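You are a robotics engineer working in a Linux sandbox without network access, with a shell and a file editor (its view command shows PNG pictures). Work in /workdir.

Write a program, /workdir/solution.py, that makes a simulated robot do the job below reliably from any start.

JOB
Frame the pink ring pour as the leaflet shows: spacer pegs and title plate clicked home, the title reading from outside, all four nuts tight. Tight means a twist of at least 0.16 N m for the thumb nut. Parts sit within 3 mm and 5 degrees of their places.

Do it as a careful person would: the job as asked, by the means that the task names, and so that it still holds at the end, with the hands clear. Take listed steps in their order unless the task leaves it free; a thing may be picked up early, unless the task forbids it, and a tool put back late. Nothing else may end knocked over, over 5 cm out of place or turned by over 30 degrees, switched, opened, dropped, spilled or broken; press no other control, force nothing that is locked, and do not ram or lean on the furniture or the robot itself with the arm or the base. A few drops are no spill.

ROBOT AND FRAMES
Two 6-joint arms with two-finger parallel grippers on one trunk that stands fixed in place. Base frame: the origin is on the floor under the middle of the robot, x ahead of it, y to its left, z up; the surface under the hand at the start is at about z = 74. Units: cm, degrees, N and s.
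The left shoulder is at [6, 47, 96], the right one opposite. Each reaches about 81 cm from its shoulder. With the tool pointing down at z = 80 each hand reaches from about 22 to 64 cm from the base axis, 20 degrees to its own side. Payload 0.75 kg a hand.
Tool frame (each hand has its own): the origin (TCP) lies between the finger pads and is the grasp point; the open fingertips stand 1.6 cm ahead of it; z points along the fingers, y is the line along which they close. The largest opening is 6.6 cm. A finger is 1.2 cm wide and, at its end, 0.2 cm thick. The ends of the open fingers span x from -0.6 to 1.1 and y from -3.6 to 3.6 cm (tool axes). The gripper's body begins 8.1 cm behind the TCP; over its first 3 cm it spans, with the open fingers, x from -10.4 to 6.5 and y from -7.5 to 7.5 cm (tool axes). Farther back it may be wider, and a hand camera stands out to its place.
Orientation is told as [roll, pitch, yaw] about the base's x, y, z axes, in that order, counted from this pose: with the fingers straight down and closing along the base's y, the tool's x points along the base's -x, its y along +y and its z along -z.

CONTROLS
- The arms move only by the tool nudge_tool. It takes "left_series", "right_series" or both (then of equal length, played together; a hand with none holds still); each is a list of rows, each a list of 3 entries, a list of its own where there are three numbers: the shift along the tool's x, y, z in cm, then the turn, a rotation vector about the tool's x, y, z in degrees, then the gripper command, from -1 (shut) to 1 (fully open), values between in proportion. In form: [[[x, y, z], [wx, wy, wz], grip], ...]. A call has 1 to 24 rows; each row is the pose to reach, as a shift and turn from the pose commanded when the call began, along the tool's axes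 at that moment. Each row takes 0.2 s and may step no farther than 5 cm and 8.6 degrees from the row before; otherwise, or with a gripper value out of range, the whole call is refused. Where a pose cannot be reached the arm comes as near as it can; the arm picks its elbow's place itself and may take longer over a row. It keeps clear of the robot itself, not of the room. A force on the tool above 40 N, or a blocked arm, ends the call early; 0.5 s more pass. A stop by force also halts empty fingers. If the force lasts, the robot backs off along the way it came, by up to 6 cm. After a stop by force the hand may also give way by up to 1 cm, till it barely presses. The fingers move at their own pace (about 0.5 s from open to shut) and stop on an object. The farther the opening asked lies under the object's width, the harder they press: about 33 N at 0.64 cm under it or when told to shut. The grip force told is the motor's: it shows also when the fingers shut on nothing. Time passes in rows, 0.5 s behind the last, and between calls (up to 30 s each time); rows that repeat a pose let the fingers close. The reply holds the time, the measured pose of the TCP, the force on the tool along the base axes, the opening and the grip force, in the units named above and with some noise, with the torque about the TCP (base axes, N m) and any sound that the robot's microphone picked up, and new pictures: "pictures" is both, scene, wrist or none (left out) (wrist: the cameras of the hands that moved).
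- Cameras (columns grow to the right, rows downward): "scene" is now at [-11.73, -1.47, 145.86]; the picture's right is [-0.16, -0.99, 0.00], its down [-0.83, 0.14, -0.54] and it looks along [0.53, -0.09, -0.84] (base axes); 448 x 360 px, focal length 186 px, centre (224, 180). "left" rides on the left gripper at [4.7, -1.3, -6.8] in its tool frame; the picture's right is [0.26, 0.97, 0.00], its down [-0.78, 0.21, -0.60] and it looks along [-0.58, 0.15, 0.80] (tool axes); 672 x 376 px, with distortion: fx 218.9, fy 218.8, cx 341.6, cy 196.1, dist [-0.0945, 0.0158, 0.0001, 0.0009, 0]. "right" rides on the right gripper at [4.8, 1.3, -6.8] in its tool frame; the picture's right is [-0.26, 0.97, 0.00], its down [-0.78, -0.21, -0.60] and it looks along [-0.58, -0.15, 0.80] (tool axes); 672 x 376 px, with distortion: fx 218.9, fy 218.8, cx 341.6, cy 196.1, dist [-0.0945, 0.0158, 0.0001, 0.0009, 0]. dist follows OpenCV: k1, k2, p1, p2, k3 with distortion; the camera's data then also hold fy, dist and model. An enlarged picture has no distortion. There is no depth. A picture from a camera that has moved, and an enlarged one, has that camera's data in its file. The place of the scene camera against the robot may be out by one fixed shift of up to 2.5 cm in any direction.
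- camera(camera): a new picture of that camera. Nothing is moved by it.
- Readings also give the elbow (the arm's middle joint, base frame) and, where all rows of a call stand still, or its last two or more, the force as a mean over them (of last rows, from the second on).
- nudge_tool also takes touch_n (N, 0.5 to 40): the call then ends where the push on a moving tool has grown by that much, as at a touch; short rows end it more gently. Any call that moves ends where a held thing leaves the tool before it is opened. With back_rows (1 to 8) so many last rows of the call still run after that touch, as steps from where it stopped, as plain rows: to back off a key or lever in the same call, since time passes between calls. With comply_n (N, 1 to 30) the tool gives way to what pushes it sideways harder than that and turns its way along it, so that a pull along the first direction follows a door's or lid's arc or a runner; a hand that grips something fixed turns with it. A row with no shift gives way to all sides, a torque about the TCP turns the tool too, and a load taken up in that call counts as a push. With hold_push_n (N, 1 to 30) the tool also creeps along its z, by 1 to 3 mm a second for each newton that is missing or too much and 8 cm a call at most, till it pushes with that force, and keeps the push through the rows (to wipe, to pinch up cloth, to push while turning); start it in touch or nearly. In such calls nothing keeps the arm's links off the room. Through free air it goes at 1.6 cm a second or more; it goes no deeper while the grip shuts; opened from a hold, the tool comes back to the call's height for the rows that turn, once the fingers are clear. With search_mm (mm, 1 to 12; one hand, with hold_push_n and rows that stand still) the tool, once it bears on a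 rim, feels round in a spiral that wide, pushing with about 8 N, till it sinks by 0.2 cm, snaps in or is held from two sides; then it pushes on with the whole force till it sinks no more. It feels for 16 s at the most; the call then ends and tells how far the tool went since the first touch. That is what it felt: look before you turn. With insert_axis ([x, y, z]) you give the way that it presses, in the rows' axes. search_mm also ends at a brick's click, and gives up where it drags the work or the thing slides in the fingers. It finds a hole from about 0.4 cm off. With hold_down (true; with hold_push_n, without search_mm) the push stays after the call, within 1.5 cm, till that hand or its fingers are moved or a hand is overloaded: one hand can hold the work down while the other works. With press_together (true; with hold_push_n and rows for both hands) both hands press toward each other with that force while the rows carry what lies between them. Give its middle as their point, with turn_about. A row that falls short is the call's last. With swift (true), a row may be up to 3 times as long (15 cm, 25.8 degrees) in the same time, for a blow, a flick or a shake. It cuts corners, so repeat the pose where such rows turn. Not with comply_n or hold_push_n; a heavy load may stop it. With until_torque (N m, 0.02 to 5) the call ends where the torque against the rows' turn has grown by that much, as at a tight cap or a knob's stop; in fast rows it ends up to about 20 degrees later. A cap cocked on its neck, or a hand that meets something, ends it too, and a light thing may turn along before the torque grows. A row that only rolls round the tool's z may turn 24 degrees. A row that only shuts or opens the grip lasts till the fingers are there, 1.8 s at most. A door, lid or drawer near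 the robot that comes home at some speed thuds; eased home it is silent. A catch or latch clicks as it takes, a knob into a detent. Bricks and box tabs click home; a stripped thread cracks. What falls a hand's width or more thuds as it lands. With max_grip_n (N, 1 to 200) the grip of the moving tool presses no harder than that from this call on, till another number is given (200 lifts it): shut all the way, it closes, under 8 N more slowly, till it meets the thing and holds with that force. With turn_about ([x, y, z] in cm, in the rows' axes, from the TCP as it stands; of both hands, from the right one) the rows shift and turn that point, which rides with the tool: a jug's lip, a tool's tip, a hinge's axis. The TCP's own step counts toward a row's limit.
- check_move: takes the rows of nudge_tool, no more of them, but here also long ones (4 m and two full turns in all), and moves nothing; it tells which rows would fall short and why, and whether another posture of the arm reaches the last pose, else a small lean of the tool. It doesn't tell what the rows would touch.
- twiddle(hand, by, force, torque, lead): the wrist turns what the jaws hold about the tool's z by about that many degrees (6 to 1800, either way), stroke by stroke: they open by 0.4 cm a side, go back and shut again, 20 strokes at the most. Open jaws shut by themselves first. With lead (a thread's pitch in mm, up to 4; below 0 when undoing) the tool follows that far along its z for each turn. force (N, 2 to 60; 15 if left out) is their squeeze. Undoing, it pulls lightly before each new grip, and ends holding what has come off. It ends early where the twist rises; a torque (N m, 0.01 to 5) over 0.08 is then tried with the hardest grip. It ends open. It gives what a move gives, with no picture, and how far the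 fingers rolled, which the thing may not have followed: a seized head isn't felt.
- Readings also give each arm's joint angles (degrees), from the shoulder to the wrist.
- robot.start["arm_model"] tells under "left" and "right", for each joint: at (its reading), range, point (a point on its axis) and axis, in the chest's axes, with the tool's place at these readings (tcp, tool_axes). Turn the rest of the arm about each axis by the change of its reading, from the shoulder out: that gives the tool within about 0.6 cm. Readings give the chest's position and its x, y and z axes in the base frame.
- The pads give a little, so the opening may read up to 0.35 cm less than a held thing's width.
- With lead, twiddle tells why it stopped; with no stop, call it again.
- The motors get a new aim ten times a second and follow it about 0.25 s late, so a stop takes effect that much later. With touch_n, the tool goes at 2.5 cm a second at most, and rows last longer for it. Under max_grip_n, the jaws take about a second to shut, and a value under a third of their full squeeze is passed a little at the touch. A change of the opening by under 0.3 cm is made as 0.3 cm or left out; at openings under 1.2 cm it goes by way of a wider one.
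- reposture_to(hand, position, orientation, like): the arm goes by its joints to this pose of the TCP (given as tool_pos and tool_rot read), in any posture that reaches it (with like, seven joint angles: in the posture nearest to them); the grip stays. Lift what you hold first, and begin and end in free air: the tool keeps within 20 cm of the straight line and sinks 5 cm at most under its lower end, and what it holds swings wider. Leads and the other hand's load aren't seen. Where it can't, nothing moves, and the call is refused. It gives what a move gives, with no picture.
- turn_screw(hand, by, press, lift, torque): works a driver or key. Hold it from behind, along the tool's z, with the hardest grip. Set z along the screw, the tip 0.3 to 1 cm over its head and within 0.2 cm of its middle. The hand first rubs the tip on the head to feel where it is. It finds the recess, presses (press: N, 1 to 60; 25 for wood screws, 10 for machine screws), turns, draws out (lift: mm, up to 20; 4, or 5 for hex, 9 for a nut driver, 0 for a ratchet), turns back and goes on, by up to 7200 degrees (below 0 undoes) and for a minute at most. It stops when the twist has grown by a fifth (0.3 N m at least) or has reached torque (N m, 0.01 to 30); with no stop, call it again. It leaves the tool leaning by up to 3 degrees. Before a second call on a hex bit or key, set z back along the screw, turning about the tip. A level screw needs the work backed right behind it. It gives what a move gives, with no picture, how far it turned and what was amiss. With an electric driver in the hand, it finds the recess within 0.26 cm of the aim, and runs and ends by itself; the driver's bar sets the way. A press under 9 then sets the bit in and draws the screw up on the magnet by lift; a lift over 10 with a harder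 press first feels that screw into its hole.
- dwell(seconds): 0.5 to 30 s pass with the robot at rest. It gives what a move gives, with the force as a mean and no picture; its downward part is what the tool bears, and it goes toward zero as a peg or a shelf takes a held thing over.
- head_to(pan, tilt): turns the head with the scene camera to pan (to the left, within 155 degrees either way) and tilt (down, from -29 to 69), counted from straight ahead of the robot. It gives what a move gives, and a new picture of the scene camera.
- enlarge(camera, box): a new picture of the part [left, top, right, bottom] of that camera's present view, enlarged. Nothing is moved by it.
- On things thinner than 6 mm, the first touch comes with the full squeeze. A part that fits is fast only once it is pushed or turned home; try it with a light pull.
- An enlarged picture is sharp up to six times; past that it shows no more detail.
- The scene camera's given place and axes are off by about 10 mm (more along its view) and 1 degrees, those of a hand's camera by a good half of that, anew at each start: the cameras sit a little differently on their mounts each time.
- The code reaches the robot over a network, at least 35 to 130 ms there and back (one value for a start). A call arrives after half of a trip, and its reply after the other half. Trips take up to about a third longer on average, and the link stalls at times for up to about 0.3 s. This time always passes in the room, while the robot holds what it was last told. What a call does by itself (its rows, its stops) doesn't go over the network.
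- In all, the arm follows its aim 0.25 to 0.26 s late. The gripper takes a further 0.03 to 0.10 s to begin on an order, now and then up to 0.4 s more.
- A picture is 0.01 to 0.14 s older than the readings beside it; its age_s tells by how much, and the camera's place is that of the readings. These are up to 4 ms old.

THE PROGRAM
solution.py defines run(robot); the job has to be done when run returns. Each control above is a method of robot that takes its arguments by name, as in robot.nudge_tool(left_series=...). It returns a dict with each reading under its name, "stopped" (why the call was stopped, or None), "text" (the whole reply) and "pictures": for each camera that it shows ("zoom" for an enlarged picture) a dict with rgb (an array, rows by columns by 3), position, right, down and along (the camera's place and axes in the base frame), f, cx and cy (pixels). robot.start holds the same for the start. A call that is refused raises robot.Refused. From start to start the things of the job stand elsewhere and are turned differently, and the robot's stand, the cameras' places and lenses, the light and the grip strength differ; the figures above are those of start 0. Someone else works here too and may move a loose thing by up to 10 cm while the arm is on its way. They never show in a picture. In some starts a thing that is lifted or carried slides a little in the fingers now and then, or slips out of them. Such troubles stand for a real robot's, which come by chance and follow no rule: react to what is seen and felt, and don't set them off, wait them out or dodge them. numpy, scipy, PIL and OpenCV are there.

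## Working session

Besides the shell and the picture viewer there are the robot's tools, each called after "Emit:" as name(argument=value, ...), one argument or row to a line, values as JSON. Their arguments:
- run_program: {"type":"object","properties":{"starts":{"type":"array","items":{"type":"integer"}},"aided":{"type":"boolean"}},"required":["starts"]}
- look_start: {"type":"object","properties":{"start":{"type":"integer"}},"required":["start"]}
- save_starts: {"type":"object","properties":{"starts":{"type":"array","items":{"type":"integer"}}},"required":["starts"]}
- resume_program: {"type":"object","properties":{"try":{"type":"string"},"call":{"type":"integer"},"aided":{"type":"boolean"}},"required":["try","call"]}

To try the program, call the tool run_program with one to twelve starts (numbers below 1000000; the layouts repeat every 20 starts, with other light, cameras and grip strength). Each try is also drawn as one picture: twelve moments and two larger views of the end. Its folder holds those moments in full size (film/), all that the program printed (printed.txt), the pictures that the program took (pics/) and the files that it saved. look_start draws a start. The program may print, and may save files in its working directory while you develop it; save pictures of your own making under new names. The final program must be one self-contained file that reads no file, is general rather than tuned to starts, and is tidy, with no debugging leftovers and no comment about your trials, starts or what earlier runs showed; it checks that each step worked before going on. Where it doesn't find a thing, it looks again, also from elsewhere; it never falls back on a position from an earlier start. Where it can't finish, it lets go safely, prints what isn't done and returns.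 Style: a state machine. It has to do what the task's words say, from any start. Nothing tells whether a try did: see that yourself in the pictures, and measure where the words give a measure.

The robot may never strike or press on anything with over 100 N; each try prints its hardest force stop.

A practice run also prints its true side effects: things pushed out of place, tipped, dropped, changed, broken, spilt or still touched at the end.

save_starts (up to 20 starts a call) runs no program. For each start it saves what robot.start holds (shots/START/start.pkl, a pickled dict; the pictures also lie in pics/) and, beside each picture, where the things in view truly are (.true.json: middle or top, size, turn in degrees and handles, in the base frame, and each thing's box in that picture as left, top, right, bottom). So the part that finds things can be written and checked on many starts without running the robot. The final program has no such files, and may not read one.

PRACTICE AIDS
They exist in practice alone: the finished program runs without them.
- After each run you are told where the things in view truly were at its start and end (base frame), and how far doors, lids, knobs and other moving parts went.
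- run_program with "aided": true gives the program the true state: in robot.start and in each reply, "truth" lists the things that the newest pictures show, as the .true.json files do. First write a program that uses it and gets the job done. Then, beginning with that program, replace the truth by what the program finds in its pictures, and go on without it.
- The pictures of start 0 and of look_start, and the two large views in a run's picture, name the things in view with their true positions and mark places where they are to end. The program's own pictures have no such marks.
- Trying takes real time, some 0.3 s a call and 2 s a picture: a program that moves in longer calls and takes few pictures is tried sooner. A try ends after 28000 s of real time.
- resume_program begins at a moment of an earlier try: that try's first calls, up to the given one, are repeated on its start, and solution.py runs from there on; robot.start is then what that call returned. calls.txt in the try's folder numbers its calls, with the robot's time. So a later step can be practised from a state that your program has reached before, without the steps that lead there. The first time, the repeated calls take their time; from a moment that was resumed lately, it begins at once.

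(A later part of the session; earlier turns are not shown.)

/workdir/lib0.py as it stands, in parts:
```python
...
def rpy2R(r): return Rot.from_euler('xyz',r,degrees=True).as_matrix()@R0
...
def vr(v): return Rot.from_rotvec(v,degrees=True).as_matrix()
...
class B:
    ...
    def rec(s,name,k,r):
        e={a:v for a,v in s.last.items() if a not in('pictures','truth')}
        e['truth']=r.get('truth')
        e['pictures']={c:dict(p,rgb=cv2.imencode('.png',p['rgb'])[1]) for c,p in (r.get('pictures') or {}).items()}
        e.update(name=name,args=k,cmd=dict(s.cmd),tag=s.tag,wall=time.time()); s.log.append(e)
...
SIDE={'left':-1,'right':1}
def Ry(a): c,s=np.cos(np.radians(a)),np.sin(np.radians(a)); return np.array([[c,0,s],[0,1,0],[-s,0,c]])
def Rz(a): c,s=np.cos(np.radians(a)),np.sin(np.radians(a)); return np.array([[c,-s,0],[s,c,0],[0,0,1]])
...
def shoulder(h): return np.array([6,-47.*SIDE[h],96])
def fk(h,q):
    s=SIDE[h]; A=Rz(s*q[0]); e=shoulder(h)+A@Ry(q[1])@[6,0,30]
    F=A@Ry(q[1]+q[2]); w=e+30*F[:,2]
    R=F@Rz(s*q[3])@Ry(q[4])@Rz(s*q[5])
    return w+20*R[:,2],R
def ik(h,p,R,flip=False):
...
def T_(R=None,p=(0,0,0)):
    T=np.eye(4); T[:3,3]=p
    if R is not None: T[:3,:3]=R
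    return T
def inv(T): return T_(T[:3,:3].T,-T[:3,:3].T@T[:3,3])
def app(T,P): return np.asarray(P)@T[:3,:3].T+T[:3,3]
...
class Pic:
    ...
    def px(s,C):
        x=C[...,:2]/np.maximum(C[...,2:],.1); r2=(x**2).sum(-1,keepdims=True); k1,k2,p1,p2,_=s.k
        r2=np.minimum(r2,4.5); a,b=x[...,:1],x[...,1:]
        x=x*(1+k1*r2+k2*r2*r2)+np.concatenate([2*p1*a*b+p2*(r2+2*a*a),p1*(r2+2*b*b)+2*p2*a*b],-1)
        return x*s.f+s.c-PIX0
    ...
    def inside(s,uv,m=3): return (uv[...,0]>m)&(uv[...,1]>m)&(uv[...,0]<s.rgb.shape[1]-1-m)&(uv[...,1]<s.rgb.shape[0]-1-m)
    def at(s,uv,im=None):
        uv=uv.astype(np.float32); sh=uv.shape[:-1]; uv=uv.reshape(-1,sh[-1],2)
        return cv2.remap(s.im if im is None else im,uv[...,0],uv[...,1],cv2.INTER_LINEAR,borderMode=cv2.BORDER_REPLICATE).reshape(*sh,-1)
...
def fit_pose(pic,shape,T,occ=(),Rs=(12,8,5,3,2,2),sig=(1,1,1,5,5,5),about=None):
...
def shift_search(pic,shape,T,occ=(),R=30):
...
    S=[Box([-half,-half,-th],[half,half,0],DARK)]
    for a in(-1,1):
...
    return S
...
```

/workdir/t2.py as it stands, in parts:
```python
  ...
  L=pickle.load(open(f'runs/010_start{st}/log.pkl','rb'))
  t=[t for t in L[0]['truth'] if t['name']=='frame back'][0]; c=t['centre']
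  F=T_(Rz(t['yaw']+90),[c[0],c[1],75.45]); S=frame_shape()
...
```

```bash
cd /workdir; cat > t4.py <<'E'
from lib0 import *
L=pickle.load(open('runs/010_start4/log.pkl','rb'))
t=[t for t in L[0]['truth'] if t['name']=='frame back'][0]; c=t['centre']
F=T_(None,[c[0],c[1],75.45]); S=frame_shape()
P=[Pic(L[k]['pictures']['zoom']) for k in(4,5,6)]
T=shift_search(P[1],S,inv(P[1].T)@F,(),60); T,i=fit_pose(P[1],S,T,sig=(3,3,3,3,3,3))
def rect(z,sc=14):
    X,Y=np.meshgrid(np.arange(24,-22,-1/sc),np.arange(46,-46,-1/sc),indexing='ij'); Q=np.stack([X,Y,0*X+z-75.45],-1); out=np.zeros(X.shape+(3,),np.uint8)
    for p in P[::2]+[P[1]]:
        uv=p.px(app(T,Q)); m=p.inside(uv,1); out[m]=p.at(uv,p.rgb)[m]
    out=out[...,::-1].copy()
    for x in range(-20,25,5): cv2.line(out,(0,(24-x)*sc),(2000,(24-x)*sc),(0,255,255),1); cv2.putText(out,str(x),(0,(24-x)*sc-2),0,.4,(0,0,255))
    for y in range(-45,46,5): cv2.line(out,((46-y)*sc,0),((46-y)*sc,2000),(0,255,255),1); cv2.putText(out,str(y),((46-y)*sc+2,12),0,.4,(0,0,255))
    return out
cv2.imwrite('v/a.png',np.vstack([rect(74.6),rect(75.7)]))
E
python3 t4.py
```

```text
(no output)
```

View /workdir/v/a.png

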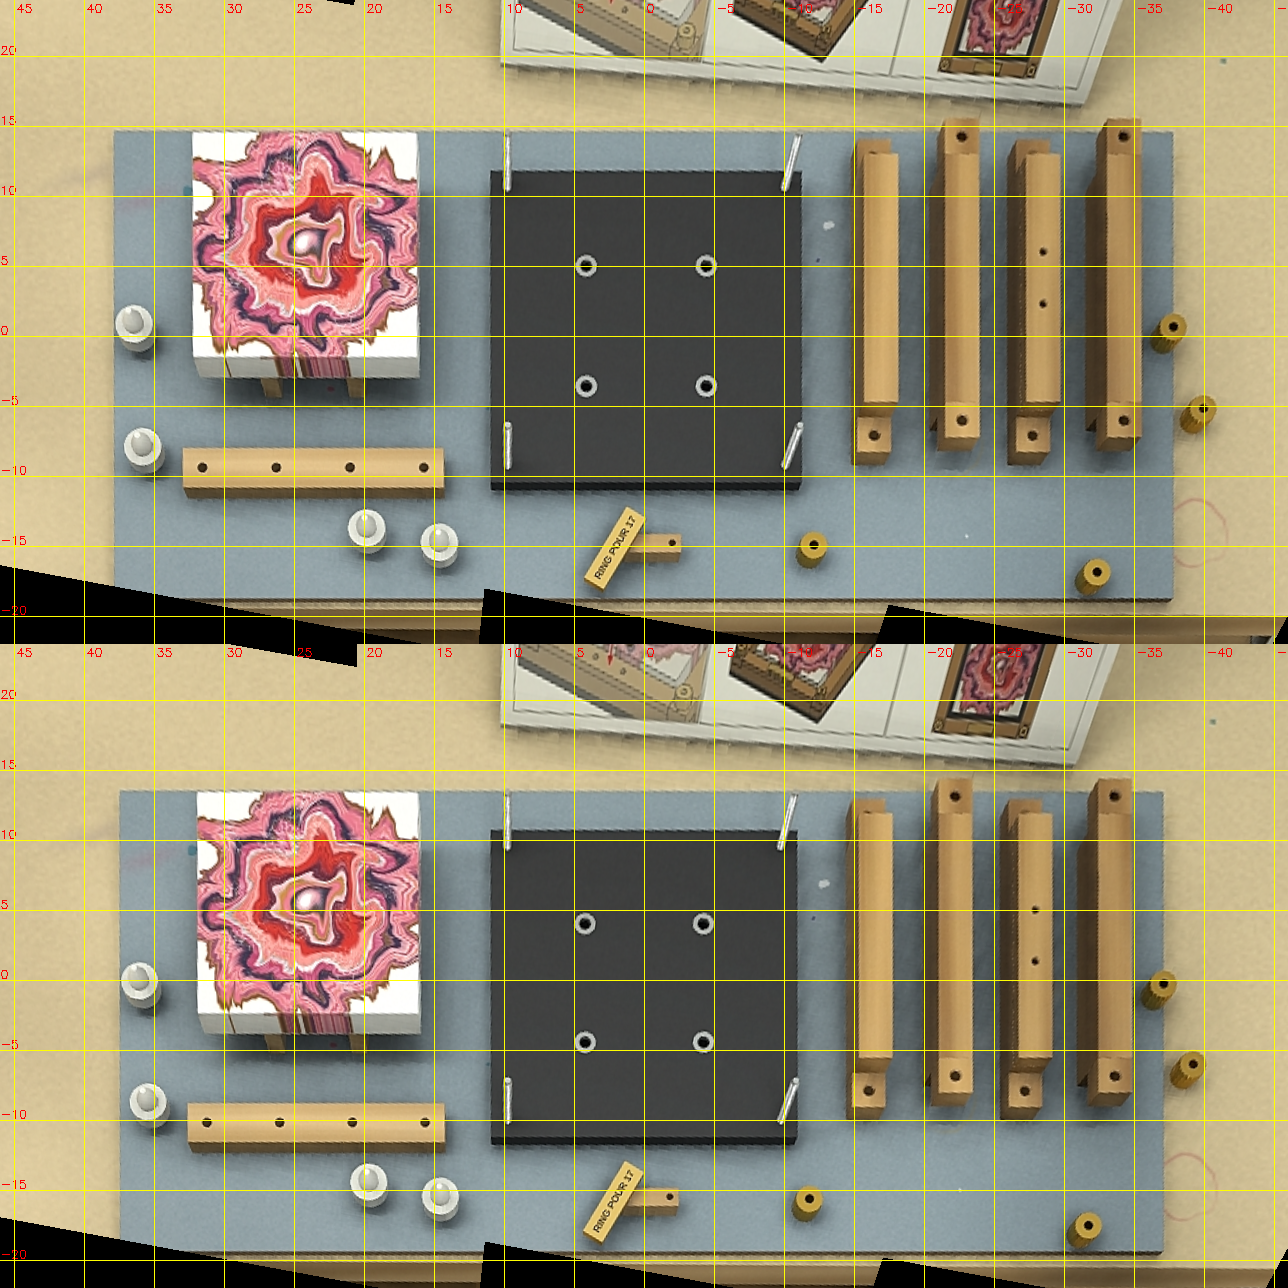

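```bash
cd /workdir; cat > t5.py <<'E'
from lib0 import *
import glob
X=[]
for f in glob.glob('runs/010_*/log.pkl')+['runs/009_start0/log.pkl']:
  L=pickle.load(open(f,'rb'))
  for k in range(3,len(L)):
    e=L[k]
    if e['name']!='nudge_tool': continue
    h='left' if 'left_series' in e['args'] else 'right'
    if 'reach' in e['text'] or (e['tag'] and e['tag']!='app2'): continue
    p,R=e['cmd'][h]; qc=ik(h,p,R); q=ik(h,e[h+'_tool_pos'],rpy2R(e[h+'_tool_rot']))
    rows=e['args'][h+'_series']; p0,R0_=L[k-1]['cmd'][h]
    pr=rows[-2] if len(rows)>1 else [[0,0,0],[0,0,0]]
    qp=ik(h,p0+R0_@pr[0],R0_@vr(pr[1]))
    if qc is None or qp is None or q is None: continue
    X.append((f,h,qc,q-qc,qc-qp,np.array(e[h+'_contact_force']),np.array(e[h+'_torque']),len(rows)))
print(len(X))
def geo(h,q):
    s=SIDE[h]; A=Rz(s*q[0]); e=shoulder(h)+A@Ry(q[1])@[6,0,30]; F=A@Ry(q[1]+q[2]); w=e+30*F[:,2]; G=F@Rz(s*q[3]); p,R=fk(h,q)
    ax=np.array([s*A[:,2],A[:,1],A[:,1],s*F[:,2],G[:,1],s*R[:,2]]); pt=np.array([shoulder(h),shoulder(h),e,w,w,w])
    return ax,pt,e,w,p,R
for j in range(6):
    A=[];y=[];tau=[];G=[]
    for f,h,qc,d,mv,F,T,n in X:
        if abs(mv[j])<1.5: continue
        ax,pt,e,w,p,R=geo(h,qc+d); g=lambda P:np.cross(P-pt[j],[0,0,-1])@ax[j]/30
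        A.append([1,np.sign(mv[j]),g(e)*(j<2),g(w)*(j<3),g(w+R@[0,0,10])-g(w)]); y.append(d[j]); tau.append((np.cross(p-pt[j],F)/100+T)@ax[j]); G.append(f+h)
    A=np.array(A);y=np.array(y);tau=np.array(tau); c=np.linalg.lstsq(A,y,rcond=None)[0]; r=y-A@c
    A2=A.copy(); A2[:,1]=tau; c2=np.linalg.lstsq(A2,y,rcond=None)[0]
    print(j,len(y),c,'rms %.2f'%r.std(),'| with tau',c2,'rms %.2f'%(y-A2@c2).std(),'tau/sign %.2f'%np.mean(tau*A[:,1]))
    print('    fr per arm',np.array([np.mean((y-A@c+A[:,1]*c[1])[np.array(G)==g]*A[np.array(G)==g,1]) for g in sorted(set(G))]))
E
python3 t5.py
```

```text
310
0 77 [ 0.05 -0.18  0.    0.    0.  ] rms 0.20 | with tau [0.07 0.05 0.   0.   0.  ] rms 0.27 tau/sign -0.08
    fr per arm [-0.13 -0.15 -0.2  -0.19 -0.26 -0.15 -0.2  -0.28  0.05 -0.15 -0.28 -0.17]
1 160 [ 1.28 -0.79  2.01 -1.03  0.74] rms 0.26 | with tau [ 0.7   0.11 -0.17 -0.04  1.18] rms 0.68 tau/sign -0.05
    fr per arm [-0.76 -0.87 -0.72 -0.86 -0.69 -0.71 -0.79 -0.79 -0.78 -0.79 -0.8  -0.84]
2 231 [-0.72 -0.66  0.    1.54  0.65] rms 0.43 | with tau [-1.13  0.37  0.    1.76  0.83] rms 0.44 tau/sign -1.48
    fr per arm [-0.76 -0.73 -0.63 -0.66 -0.56 -0.59 -0.53 -0.65 -0.77 -0.7  -0.62 -0.68]
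3 98 [-0.07 -0.34  0.    0.    1.57] rms 0.24 | with tau [-0.05 -0.82  0.    0.    4.63] rms 0.33 tau/sign 0.04
    fr per arm [-0.32 -0.32 -0.37 -0.34 -0.28 -0.32 -0.5  -0.21 -0.26 -0.25 -0.52 -0.29]
4 252 [-0.08 -0.28  0.    0.    1.02] rms 0.31 | with tau [-0.03 -0.17  0.    0.    1.81] rms 0.36 tau/sign 0.56
    fr per arm [-0.31 -0.31 -0.26 -0.29 -0.28 -0.23 -0.19 -0.26 -0.21 -0.32 -0.3  -0.35]
5 170 [ 0.05 -0.45  0.    0.   -0.  ] rms 0.26 | with tau [ 0.05  6.16  0.    0.   -0.  ] rms 0.36 tau/sign -0.05
    fr per arm [-0.42 -0.4  -0.5  -0.36 -0.43 -0.3  -0.49 -0.5  -0.4  -0.5  -0.58 -0.48]
```

```bash
cd /workdir && ls && cat base0.py kin0.py
```

```text
an1.py
base0.py
cal.pkl
kin0.py
lib0.py
mont.py
pics
runs
shots
solution.py
start0
t1.py
t2.py
t3.py
t4.py
t5.py
tab.py
v
vis0.py
import numpy as np, cv2, pickle, time
from scipy.spatial.transform import Rotation as Rot
R0=np.diag([-1.,1,-1])
def rpy2R(r): return Rot.from_euler('xyz',r,degrees=True).as_matrix()@R0
def R2rpy(R): return Rot.from_matrix(R@R0).as_euler('xyz',degrees=True)
def rv(R): return Rot.from_matrix(R).as_rotvec(degrees=True)
def vr(v): return Rot.from_rotvec(v,degrees=True).as_matrix()
np.set_printoptions(precision=2,suppress=True,linewidth=200)
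class B:
    def __init__(s,robot):
        s.r=robot; s.last=dict(robot.start); s.grip={'left':1,'right':1}; s.log=[]; s.cmd={}; s.tag=''
        s.rec('start',{},robot.start)
    def rec(s,name,k,r):
        e={a:v for a,v in s.last.items() if a not in('pictures','truth')}
        e['truth']=r.get('truth')
        e['pictures']={c:dict(p,rgb=cv2.imencode('.png',p['rgb'])[1]) for c,p in (r.get('pictures') or {}).items()}
        e.update(name=name,args=k,cmd=dict(s.cmd),tag=s.tag,wall=time.time()); s.log.append(e)
    def save(s): pickle.dump(s.log,open('log.pkl','wb'))
    def call(s,name,**k):
        r=getattr(s.r,name)(**k); s.last.update(r); s.rec(name,k,r); return r
    def pose(s,h): return np.array(s.last[h+'_tool_pos']),rpy2R(s.last[h+'_tool_rot'])
    def rep(s,h,p,R,**k):
        s.cmd[h]=(np.array(p,float),R)
        return s.call('reposture_to',hand=h,position=[float(v) for v in p],orientation=[float(v) for v in R2rpy(R)],**k)
    def path(s,h,poses,**k):
        p0,Rm=s.cmd[h]
        rows=[[list(Rm.T@(np.array(p)-p0)),list(rv(Rm.T@R)),s.grip[h]] for p,R in poses]
        s.cmd[h]=(np.array(poses[-1][0],float),poses[-1][1])
        return s.call('nudge_tool',**{h+'_series':rows},**k)
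    def to(s,h,p,R=None,step=3.,astep=7.,**k):
        p0,Rm=s.cmd[h]; R=Rm if R is None else R
        d=np.array(p)-p0; w=rv(Rm.T@R)
        n=int(max(1,np.ceil(np.linalg.norm(d)/step),np.ceil(np.linalg.norm(w)/astep)))
        P=[(p0+d*i/n,Rm@vr(w*i/n)) for i in range(1,n+1)]
        while len(P)>24: s.path(h,P[:24]); P=P[24:]
        return s.path(h,P,**k)
def proj(pic,P):
    d=np.atleast_2d(P)-pic['position']
    c=np.stack([d@pic['right'],d@pic['down'],d@pic['along']],1)
    x=c[:,:2]/c[:,2:]
    if 'dist' in pic:
        k1,k2,p1,p2,k3=pic['dist']; r2=(x**2).sum(1,keepdims=True)
        x=x*(1+k1*r2+k2*r2*r2)
    return x*[pic['f'],pic.get('fy',pic['f'])]+[pic['cx'],pic['cy']]
def brief(r,h):
    print('  ',r.get('time_s'),r[h+'_tool_pos'],r[h+'_tool_rot'],'F',r[h+'_contact_force'],'T',r[h+'_torque'],'w',r[h+'_width'],r[h+'_gripper_force'],r['stopped'], [l for l in r['text'].split('\n') if not l.startswith(('left_','right_','chest','head pan','time_s','left joints','right joints'))])
def hold(b,h,g,n=3,**k):
    b.grip[h]=g
    return b.call('nudge_tool',**{h+'_series':[[[0,0,0],[0,0,0],g]]*n},**k)
def zoom_at(b,cam,P,w=112):
    pic=b.call('camera',camera=cam)['pictures'][cam]
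    out=[]
    for p in P:
        u,v=proj(pic,np.array(p,float))[0]
        H,W=pic['rgb'].shape[:2]; h=w*H/W
        u=min(max(u,w/2),W-w/2); v=min(max(v,h/2),H-h/2)
        out.append(b.call('enlarge',camera=cam,box=[int(u-w/2),int(v-h/2),int(u+w/2),int(v+h/2)]))
    return out
def run(robot):
    b=B(robot)
    try: main(b)
    finally: b.save()
SIDE={'left':-1,'right':1}
def Ry(a): c,s=np.cos(np.radians(a)),np.sin(np.radians(a)); return np.array([[c,0,s],[0,1,0],[-s,0,c]])
def Rz(a): c,s=np.cos(np.radians(a)),np.sin(np.radians(a)); return np.array([[c,-s,0],[s,c,0],[0,0,1]])
def Rx(a): c,s=np.cos(np.radians(a)),np.sin(np.radians(a)); return np.array([[1,0,0],[0,c,-s],[0,s,c]])
def shoulder(h): return np.array([6,-47.*SIDE[h],96])
def fk(h,q):
    s=SIDE[h]; A=Rz(s*q[0]); e=shoulder(h)+A@Ry(q[1])@[6,0,30]
    F=A@Ry(q[1]+q[2]); w=e+30*F[:,2]
    R=F@Rz(s*q[3])@Ry(q[4])@Rz(s*q[5])
    return w+20*R[:,2],R
def ik(h,p,R,flip=False):
    s=SIDE[h]; w=np.array(p)-20*R[:,2]-shoulder(h)
    a=np.degrees(np.arctan2(w[1],w[0])); r=np.hypot(w[0],w[1]); d=np.linalg.norm(w); U=np.hypot(6,30)
    c=(d*d-U*U-900)/(60*U)
    if abs(c)>1: return None
    e=np.arccos(c); off=np.degrees(np.arctan2(6,30))
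    q2=np.degrees(np.arctan2(r,w[2])-np.arctan2(30*np.sin(e),U+30*np.cos(e)))-off; q4=np.degrees(e)+off
    M=(Rz(a)@Ry(q2+q4)).T@R; f=-1 if flip else 1
    q6=f*np.degrees(np.arccos(np.clip(M[2,2],-1,1)))
    q5=np.degrees(np.arctan2(f*M[1,2],f*M[0,2])); q7=np.degrees(np.arctan2(f*M[2,1],-f*M[2,0]))
    return np.array([s*a,q2,q4,s*q5,q6,s*q7])
def aim(az,tilt,spin):
    "tool leaning by tilt towards azimuth az; spin = yaw"
    ax=np.array([np.sin(np.radians(az)),-np.cos(np.radians(az)),0])
    return vr(ax*tilt)@Rz(spin)@R0
```

```bash
cd /workdir && cat vis0.py
```

```text
from scipy import ndimage
def unit(v): return v/np.maximum(np.linalg.norm(v,axis=-1,keepdims=True),1e-9)
def T_(R=None,p=(0,0,0)):
    T=np.eye(4); T[:3,3]=p
    if R is not None: T[:3,:3]=R
    return T
def inv(T): return T_(T[:3,:3].T,-T[:3,:3].T@T[:3,3])
def app(T,P): return np.asarray(P)@T[:3,:3].T+T[:3,3]
def twist(x): return T_(vr(x[3:6]),x[:3])
class Pic:
    def __init__(s,d):
        rgb=d['rgb']
        if rgb.ndim<3: rgb=cv2.imdecode(rgb,1)
        s.rgb=rgb; s.f=np.array([d['f'],d.get('fy',d['f'])]); s.c=np.array([d['cx'],d['cy']]); s.k=d.get('dist',[0]*5)
        U,_,V=np.linalg.svd(np.stack([d['right'],d['down'],d['along']],1)); s.T=T_(U@V,d['position'])
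        s.im=cv2.GaussianBlur(rgb.astype(np.float32),(0,0),0.7)
    def px(s,C):
        x=C[...,:2]/np.maximum(C[...,2:],.1); r2=(x**2).sum(-1,keepdims=True); k1,k2,p1,p2,_=s.k
        r2=np.minimum(r2,4.5); a,b=x[...,:1],x[...,1:]
        x=x*(1+k1*r2+k2*r2*r2)+np.concatenate([2*p1*a*b+p2*(r2+2*a*a),p1*(r2+2*b*b)+2*p2*a*b],-1)
        return x*s.f+s.c-PIX0
    def ray(s,uv):
        uv=np.asarray(uv,float); x=(uv+PIX0-s.c)/s.f; one=np.ones_like(x[...,:1])
        for _ in range(12): x=x+(uv-s.px(np.concatenate([x,one],-1)))/s.f
        return unit(np.concatenate([x,one],-1))
    def inside(s,uv,m=3): return (uv[...,0]>m)&(uv[...,1]>m)&(uv[...,0]<s.rgb.shape[1]-1-m)&(uv[...,1]<s.rgb.shape[0]-1-m)
    def at(s,uv,im=None):
        uv=uv.astype(np.float32); sh=uv.shape[:-1]; uv=uv.reshape(-1,sh[-1],2)
        return cv2.remap(s.im if im is None else im,uv[...,0],uv[...,1],cv2.INTER_LINEAR,borderMode=cv2.BORDER_REPLICATE).reshape(*sh,-1)
PIX0=0.5

DARK,LIGHT,WARM=(-.6,-.6,-.6),(.6,.6,.6),(.7,0,-.7)
class Box:
    def __init__(s,lo,hi,tone=None,step=.5,creases=True):
        s.lo=np.array(lo,float); s.hi=np.array(hi,float); s.step=step; s.tone=tone; s.mid=(s.lo+s.hi)/2; s.creases=creases
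    def edges(s,eye):
        E=[np.zeros((0,7))]
        for a in range(3):
            b,c=(a+1)%3,(a+2)%3; n=max(2,int((s.hi[a]-s.lo[a])/s.step+.3))
            for vb,fb in((s.lo[b],eye[b]<s.lo[b]),(s.hi[b],eye[b]>s.hi[b])):
                for vc,fc in((s.lo[c],eye[c]<s.lo[c]),(s.hi[c],eye[c]>s.hi[c])):
                    if fb!=fc or (fb and s.creases):
                        p=np.zeros((n,7)); p[:,a]=s.lo[a]+(np.arange(n)+.5)/n*(s.hi[a]-s.lo[a]); p[:,b]=vb; p[:,c]=vc; p[:,3+a]=1; p[:,6]=fb!=fc
                        E.append(p)
        return np.concatenate(E)
    def hides(s,P,eye,m=-.02):
        d=eye-P; d=np.where(abs(d)<1e-9,1e-9,d); a=(s.lo-m-P)/d; b=(s.hi+m-P)/d
        return np.maximum(np.minimum(a,b).max(1),0)<np.minimum(np.maximum(a,b).min(1),1)
class Cone:
    def __init__(s,x,y,z0,z1,r0,r1=None,tone=None,n=24,rims=(1,1),side=True):
        s.o=np.array([x,y,0.]); s.z0,s.z1,s.r0,s.r1,s.n,s.rims,s.side=z0,z1,r0,r0 if r1 is None else r1,n,rims,side
        s.tone=tone; s.mid=np.array([x,y,(z0+z1)/2])
    def edges(s,eye):
        e=eye-s.o; a=(np.arange(s.n)+.5)*2*np.pi/s.n; u=np.stack([np.cos(a),np.sin(a),0*a],1); t=np.stack([-u[:,1],u[:,0],0*a],1)
        E=[np.zeros((0,7))]; H=s.z1-s.z0; k=(s.r1-s.r0)/H if H else 0
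        re=s.r0+k*(e[2]-s.z0); front=(u@e>re)&(H>0)
        for z,r,cap,on in((s.z0,s.r0,e[2]<s.z0,s.rims[0] and H>0),(s.z1,s.r1,e[2]>s.z1,s.rims[1])):
            E.append(np.column_stack([u*r+[0,0,z]+s.o,t,front!=cap])[(front|cap)&bool(on)])
        d=np.hypot(e[0],e[1])
        if H>0 and s.side and d>abs(re):
            n=max(2,int(H/.25+.3)); f=((np.arange(n)+.5)/n)[:,None]
            for sg in(-1,1):
                b=np.arctan2(e[1],e[0])+sg*np.arccos(re/d); v=np.array([np.cos(b),np.sin(b),0])
                p0,p1=v*s.r0+[0,0,s.z0],v*s.r1+[0,0,s.z1]
                E.append(np.column_stack([s.o+p0+f*(p1-p0),np.tile(unit(p1-p0),(n,1)),np.ones(n)]))
        return np.concatenate(E)
    def hides(s,P,eye,m=-.03):
        if s.z1<=s.z0: return np.zeros(len(P),bool)
        P=P-s.o; d=eye-s.o-P; dz=np.where(abs(d[:,2])<1e-9,1e-9,d[:,2]); a=(s.z0-m-P[:,2])/dz; b=(s.z1+m-P[:,2])/dz
        t0=np.maximum(np.minimum(a,b),0); t1=np.minimum(np.maximum(a,b),1); k=(s.r1-s.r0)/(s.z1-s.z0)
        r=s.r0+m+k*(P[:,2]-s.z0); A=(d[:,:2]**2).sum(1)-(k*dz)**2; Bq=(P[:,:2]*d[:,:2]).sum(1)-r*k*dz
        hit=np.zeros(len(P),bool)
        for t in(t0,t1,np.clip(-Bq/np.where(abs(A)<1e-9,1e-9,A),t0,t1)):
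            hit|=np.linalg.norm(P[:,:2]+t[:,None]*d[:,:2],axis=1)<r+k*dz*t
        return hit&(t0<t1)
def Ring(x,y,z,r,tone,n=16): return Cone(x,y,z,z,r,tone=tone,n=n)
class Hull:
    def __init__(s,pts):
        from scipy.spatial import ConvexHull
        s.pts=np.array(pts,float); s.eq=ConvexHull(s.pts).equations
    def hides(s,P,eye,m=0):
        a=P@s.eq[:,:3].T+s.eq[:,3]-m; d=(eye-P)@s.eq[:,:3].T; d=np.where(abs(d)<1e-9,1e-9,d); t=-a/d
        return np.maximum(np.where(d<0,t,-9).max(1),0)<np.minimum(np.where(d>0,t,9).min(1),1)
class Samples:
    def __init__(s,pic,shape,Tco,occ=()):
        eye=inv(Tco)[:3,3]; E=[p.edges(eye) for p in shape]
        I=np.concatenate([np.full(len(e),i) for i,e in enumerate(E)]); E=np.concatenate(E); P=E[:,:3]
        C=app(Tco,P); ok=(C[:,2]>1)&pic.inside(pic.px(C))&(np.hypot(C[:,0],C[:,1])<2.1*C[:,2])
        for i,p in enumerate(shape): ok&=~(p.hides(P,eye)&(I!=i))
        for sh,T,m in occ:
            Ti=inv(T); Q=app(Ti,C)
            for p in sh: ok&=~p.hides(Q,Ti[:3,3],m)
        s.ok=ok; E,s.I=E[ok],I[ok]; s.P=P=E[:,:3]; s.sil=E[:,6]>0
        s.uv=pic.px(app(Tco,P)); t=unit(pic.px(app(Tco,P+.01*E[:,3:6]))-s.uv); n=np.stack([-t[:,1],t[:,0]],1)
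        inward=pic.px(app(Tco,P+.01*unit(np.array([p.mid for p in shape])[s.I]-P)))-s.uv
        s.n=n*np.where((n*inward).sum(1)<0,-1,1)[:,None]
        s.tone=np.array([p.tone or (0,0,0) for p in shape])[s.I]*E[:,6:]
def strength(g,tone):
    m=np.linalg.norm(g,axis=-1)
    return m*np.where((g*tone[:,None]).sum(-1)<0,.1,1)
def find_edges(pic,S,R):
    s=np.arange(-R-2,R+2.1,.5); t=np.stack([S.n[:,1],-S.n[:,0]],1)
    v=sum(pic.at(S.uv[:,None]+s[None,:,None]*S.n[:,None]+k*t[:,None]) for k in(-.7,0,.7))/3
    s=s[2:-2]; g=strength(v[:,3:-1]-v[:,1:-3],S.tone)
    pk=(g[:,1:-1]>=g[:,:-2])&(g[:,1:-1]>g[:,2:])
    sc=np.where(pk,np.sqrt(np.minimum(g[:,1:-1],30))*np.exp(-.5*(s[1:-1]/(.7*R))**2),0)
    j=sc.argmax(1)+1; i=np.arange(len(j)); a,b,c=g[i,j-1],g[i,j],g[i,j+1]
    d=s[j]+np.clip(.25*(a-c)/np.minimum(a-2*b+c,-1e-6),-.3,.3)
    return d,np.where(sc.max(1)>0,np.clip((b-2)/5,0,1),0)
def draw(pic,items,sc=1):
    im=cv2.resize(pic.rgb[...,::-1].copy(),None,fx=sc,fy=sc,interpolation=cv2.INTER_CUBIC)
    for uv,col in items:
        for u,v in uv: cv2.circle(im,(int((u+.5)*sc*16-8),int((v+.5)*sc*16-8)),12,col,-1,cv2.LINE_AA,4)
    return im
def fingers(w):
    out=[]
    for s in(-1,1):
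        out.append(Hull([[x,s*(w/2+y),z] for x,y,z in[(-.6,0,1.6),(.6,0,1.6),(-.6,.25,1.6),(.6,.25,1.6),(-1.3,0,-7),(1.5,0,-7),(-1.3,4.5,-5),(1.5,4.5,-5),(-1.3,4.5,-8),(1.5,4.5,-8)]]))
    return out
def fit_pose(pic,shape,T,occ=(),Rs=(12,8,5,3,2,2),sig=(1,1,1,5,5,5),about=None):
    "refine T (object in camera); increments in the frame `about` (given in object coords)"
    A=np.eye(4) if about is None else about; Ai=inv(A); T0=T; x=np.zeros(6); W=1/np.array(sig,float)
    f=lambda x:T0@A@twist(x)@Ai
    for R in Rs:
        S=Samples(pic,shape,f(x),occ)
        if len(S.P)<10: return T,None
        d,w=find_edges(pic,S,R); goal=S.uv+d[:,None]*S.n
        for it in range(4):
            res=lambda x:((pic.px(app(f(x),S.P))-goal)*S.n).sum(1)
            r=res(x); J=np.stack([(res(x+e*1e-3)-r)/1e-3 for e in np.eye(6)],1)
            ww=w/(1+(r/(.25*R))**2)**2
            H=J.T@(J*ww[:,None])/1.+np.diag(W**2); x=x-np.linalg.solve(H,J.T@(ww*r)+W**2*x)
    S.good=(abs(r)<1)&(w>.3); S.goal=goal; S.r=r; S.w=w; S.cov=np.linalg.inv(H)
    return f(x),S
def shift_search(pic,shape,T,occ=(),R=30):
    S=Samples(pic,shape,T,occ)
    if len(S.P)<10: return T
    im=cv2.GaussianBlur(pic.im,(0,0),1.5); gx=cv2.Sobel(im,-1,1,0)/8; gy=cv2.Sobel(im,-1,0,1)/8
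    g=np.arange(-R,R+1,2.); G=np.stack(np.meshgrid(g,g),-1).reshape(-1,2); Q=S.uv[:,None]+G[None]
    e=strength(pic.at(Q,gx)*S.n[:,None,:1]+pic.at(Q,gy)*S.n[:,None,1:],S.tone)
    sft=G[np.minimum(e,8).mean(0).argmax()]
    c=np.median(S.uv,0); a,b=pic.ray(c),pic.ray(c+sft)
    return T_(vr(np.degrees(np.cross(a,b))))@T
def frame_shape(th=.85,g=4.25,ro=.75,ri=.35,s=9.8,rs=.25,top=4.6,half=11):
    S=[Box([-half,-half,-th],[half,half,0],DARK)]
    for a in(-1,1):
        for b in(-1,1): S+=[Ring(a*g,b*g,0,ro,LIGHT),Ring(a*g,b*g,0,ri,DARK,12),Cone(a*s,b*s,0,top-th,rs,tone=(0,0,1),n=8,rims=(0,0))]
    return S
def calib(views,fn,par,rounds=4,Rs=(4,3,2,2),sig=(1,1,1,5,5,5)):
    "views: [pic,T,occ]; fn(**par) -> shape"
    keys=list(par); par=dict(par)
    for k in range(rounds):
        H=np.eye(len(keys))*1e-2; g=np.zeros(len(keys)); ng=[]
        for v in views:
            pic,T,occ=v; T,S=fit_pose(pic,fn(**par),T,occ,Rs,sig); v[1]=T
            if S is None: continue
            eye=inv(T)[:3,3]; res=lambda T,P:((pic.px(app(T,P))-S.goal)*S.n).sum(1); r=res(T,S.P); J=[]
            for key in keys:
                P=np.concatenate([p.edges(eye) for p in fn(**dict(par,**{key:par[key]+1e-4}))])[:,:3]
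                J.append((res(T,P[S.ok])-r)/1e-4 if len(P)==len(S.ok) else 0*r)
            J=np.stack(J,1); J[abs(J)>500]=0; K=np.stack([(res(T@twist(e*1e-3),S.P)-r)/1e-3 for e in np.eye(6)],1)
            w=(S.w/(1+(r/1.)**2)**2)[:,None]; M=np.linalg.inv(K.T@(K*w)+np.diag(1/np.array(sig)**2)); C=J.T@(K*w)
            H+=J.T@(J*w)-C@M@C.T; g+=J.T@(w[:,0]*r)-C@M@(K.T@(w[:,0]*r)); ng.append(S.good.mean())
        d=np.clip(-np.linalg.solve(H,g),-.15,.15)
        for key,x in zip(keys,d): par[key]+=x
        print({k:round(float(v),3) for k,v in par.items()},'good %.2f'%np.mean(ng))
    return par
def show(pic,S,sc=1): return draw(pic,[(S.uv[S.good],(0,255,0)),(S.uv[~S.good],(255,0,255))],sc)
```

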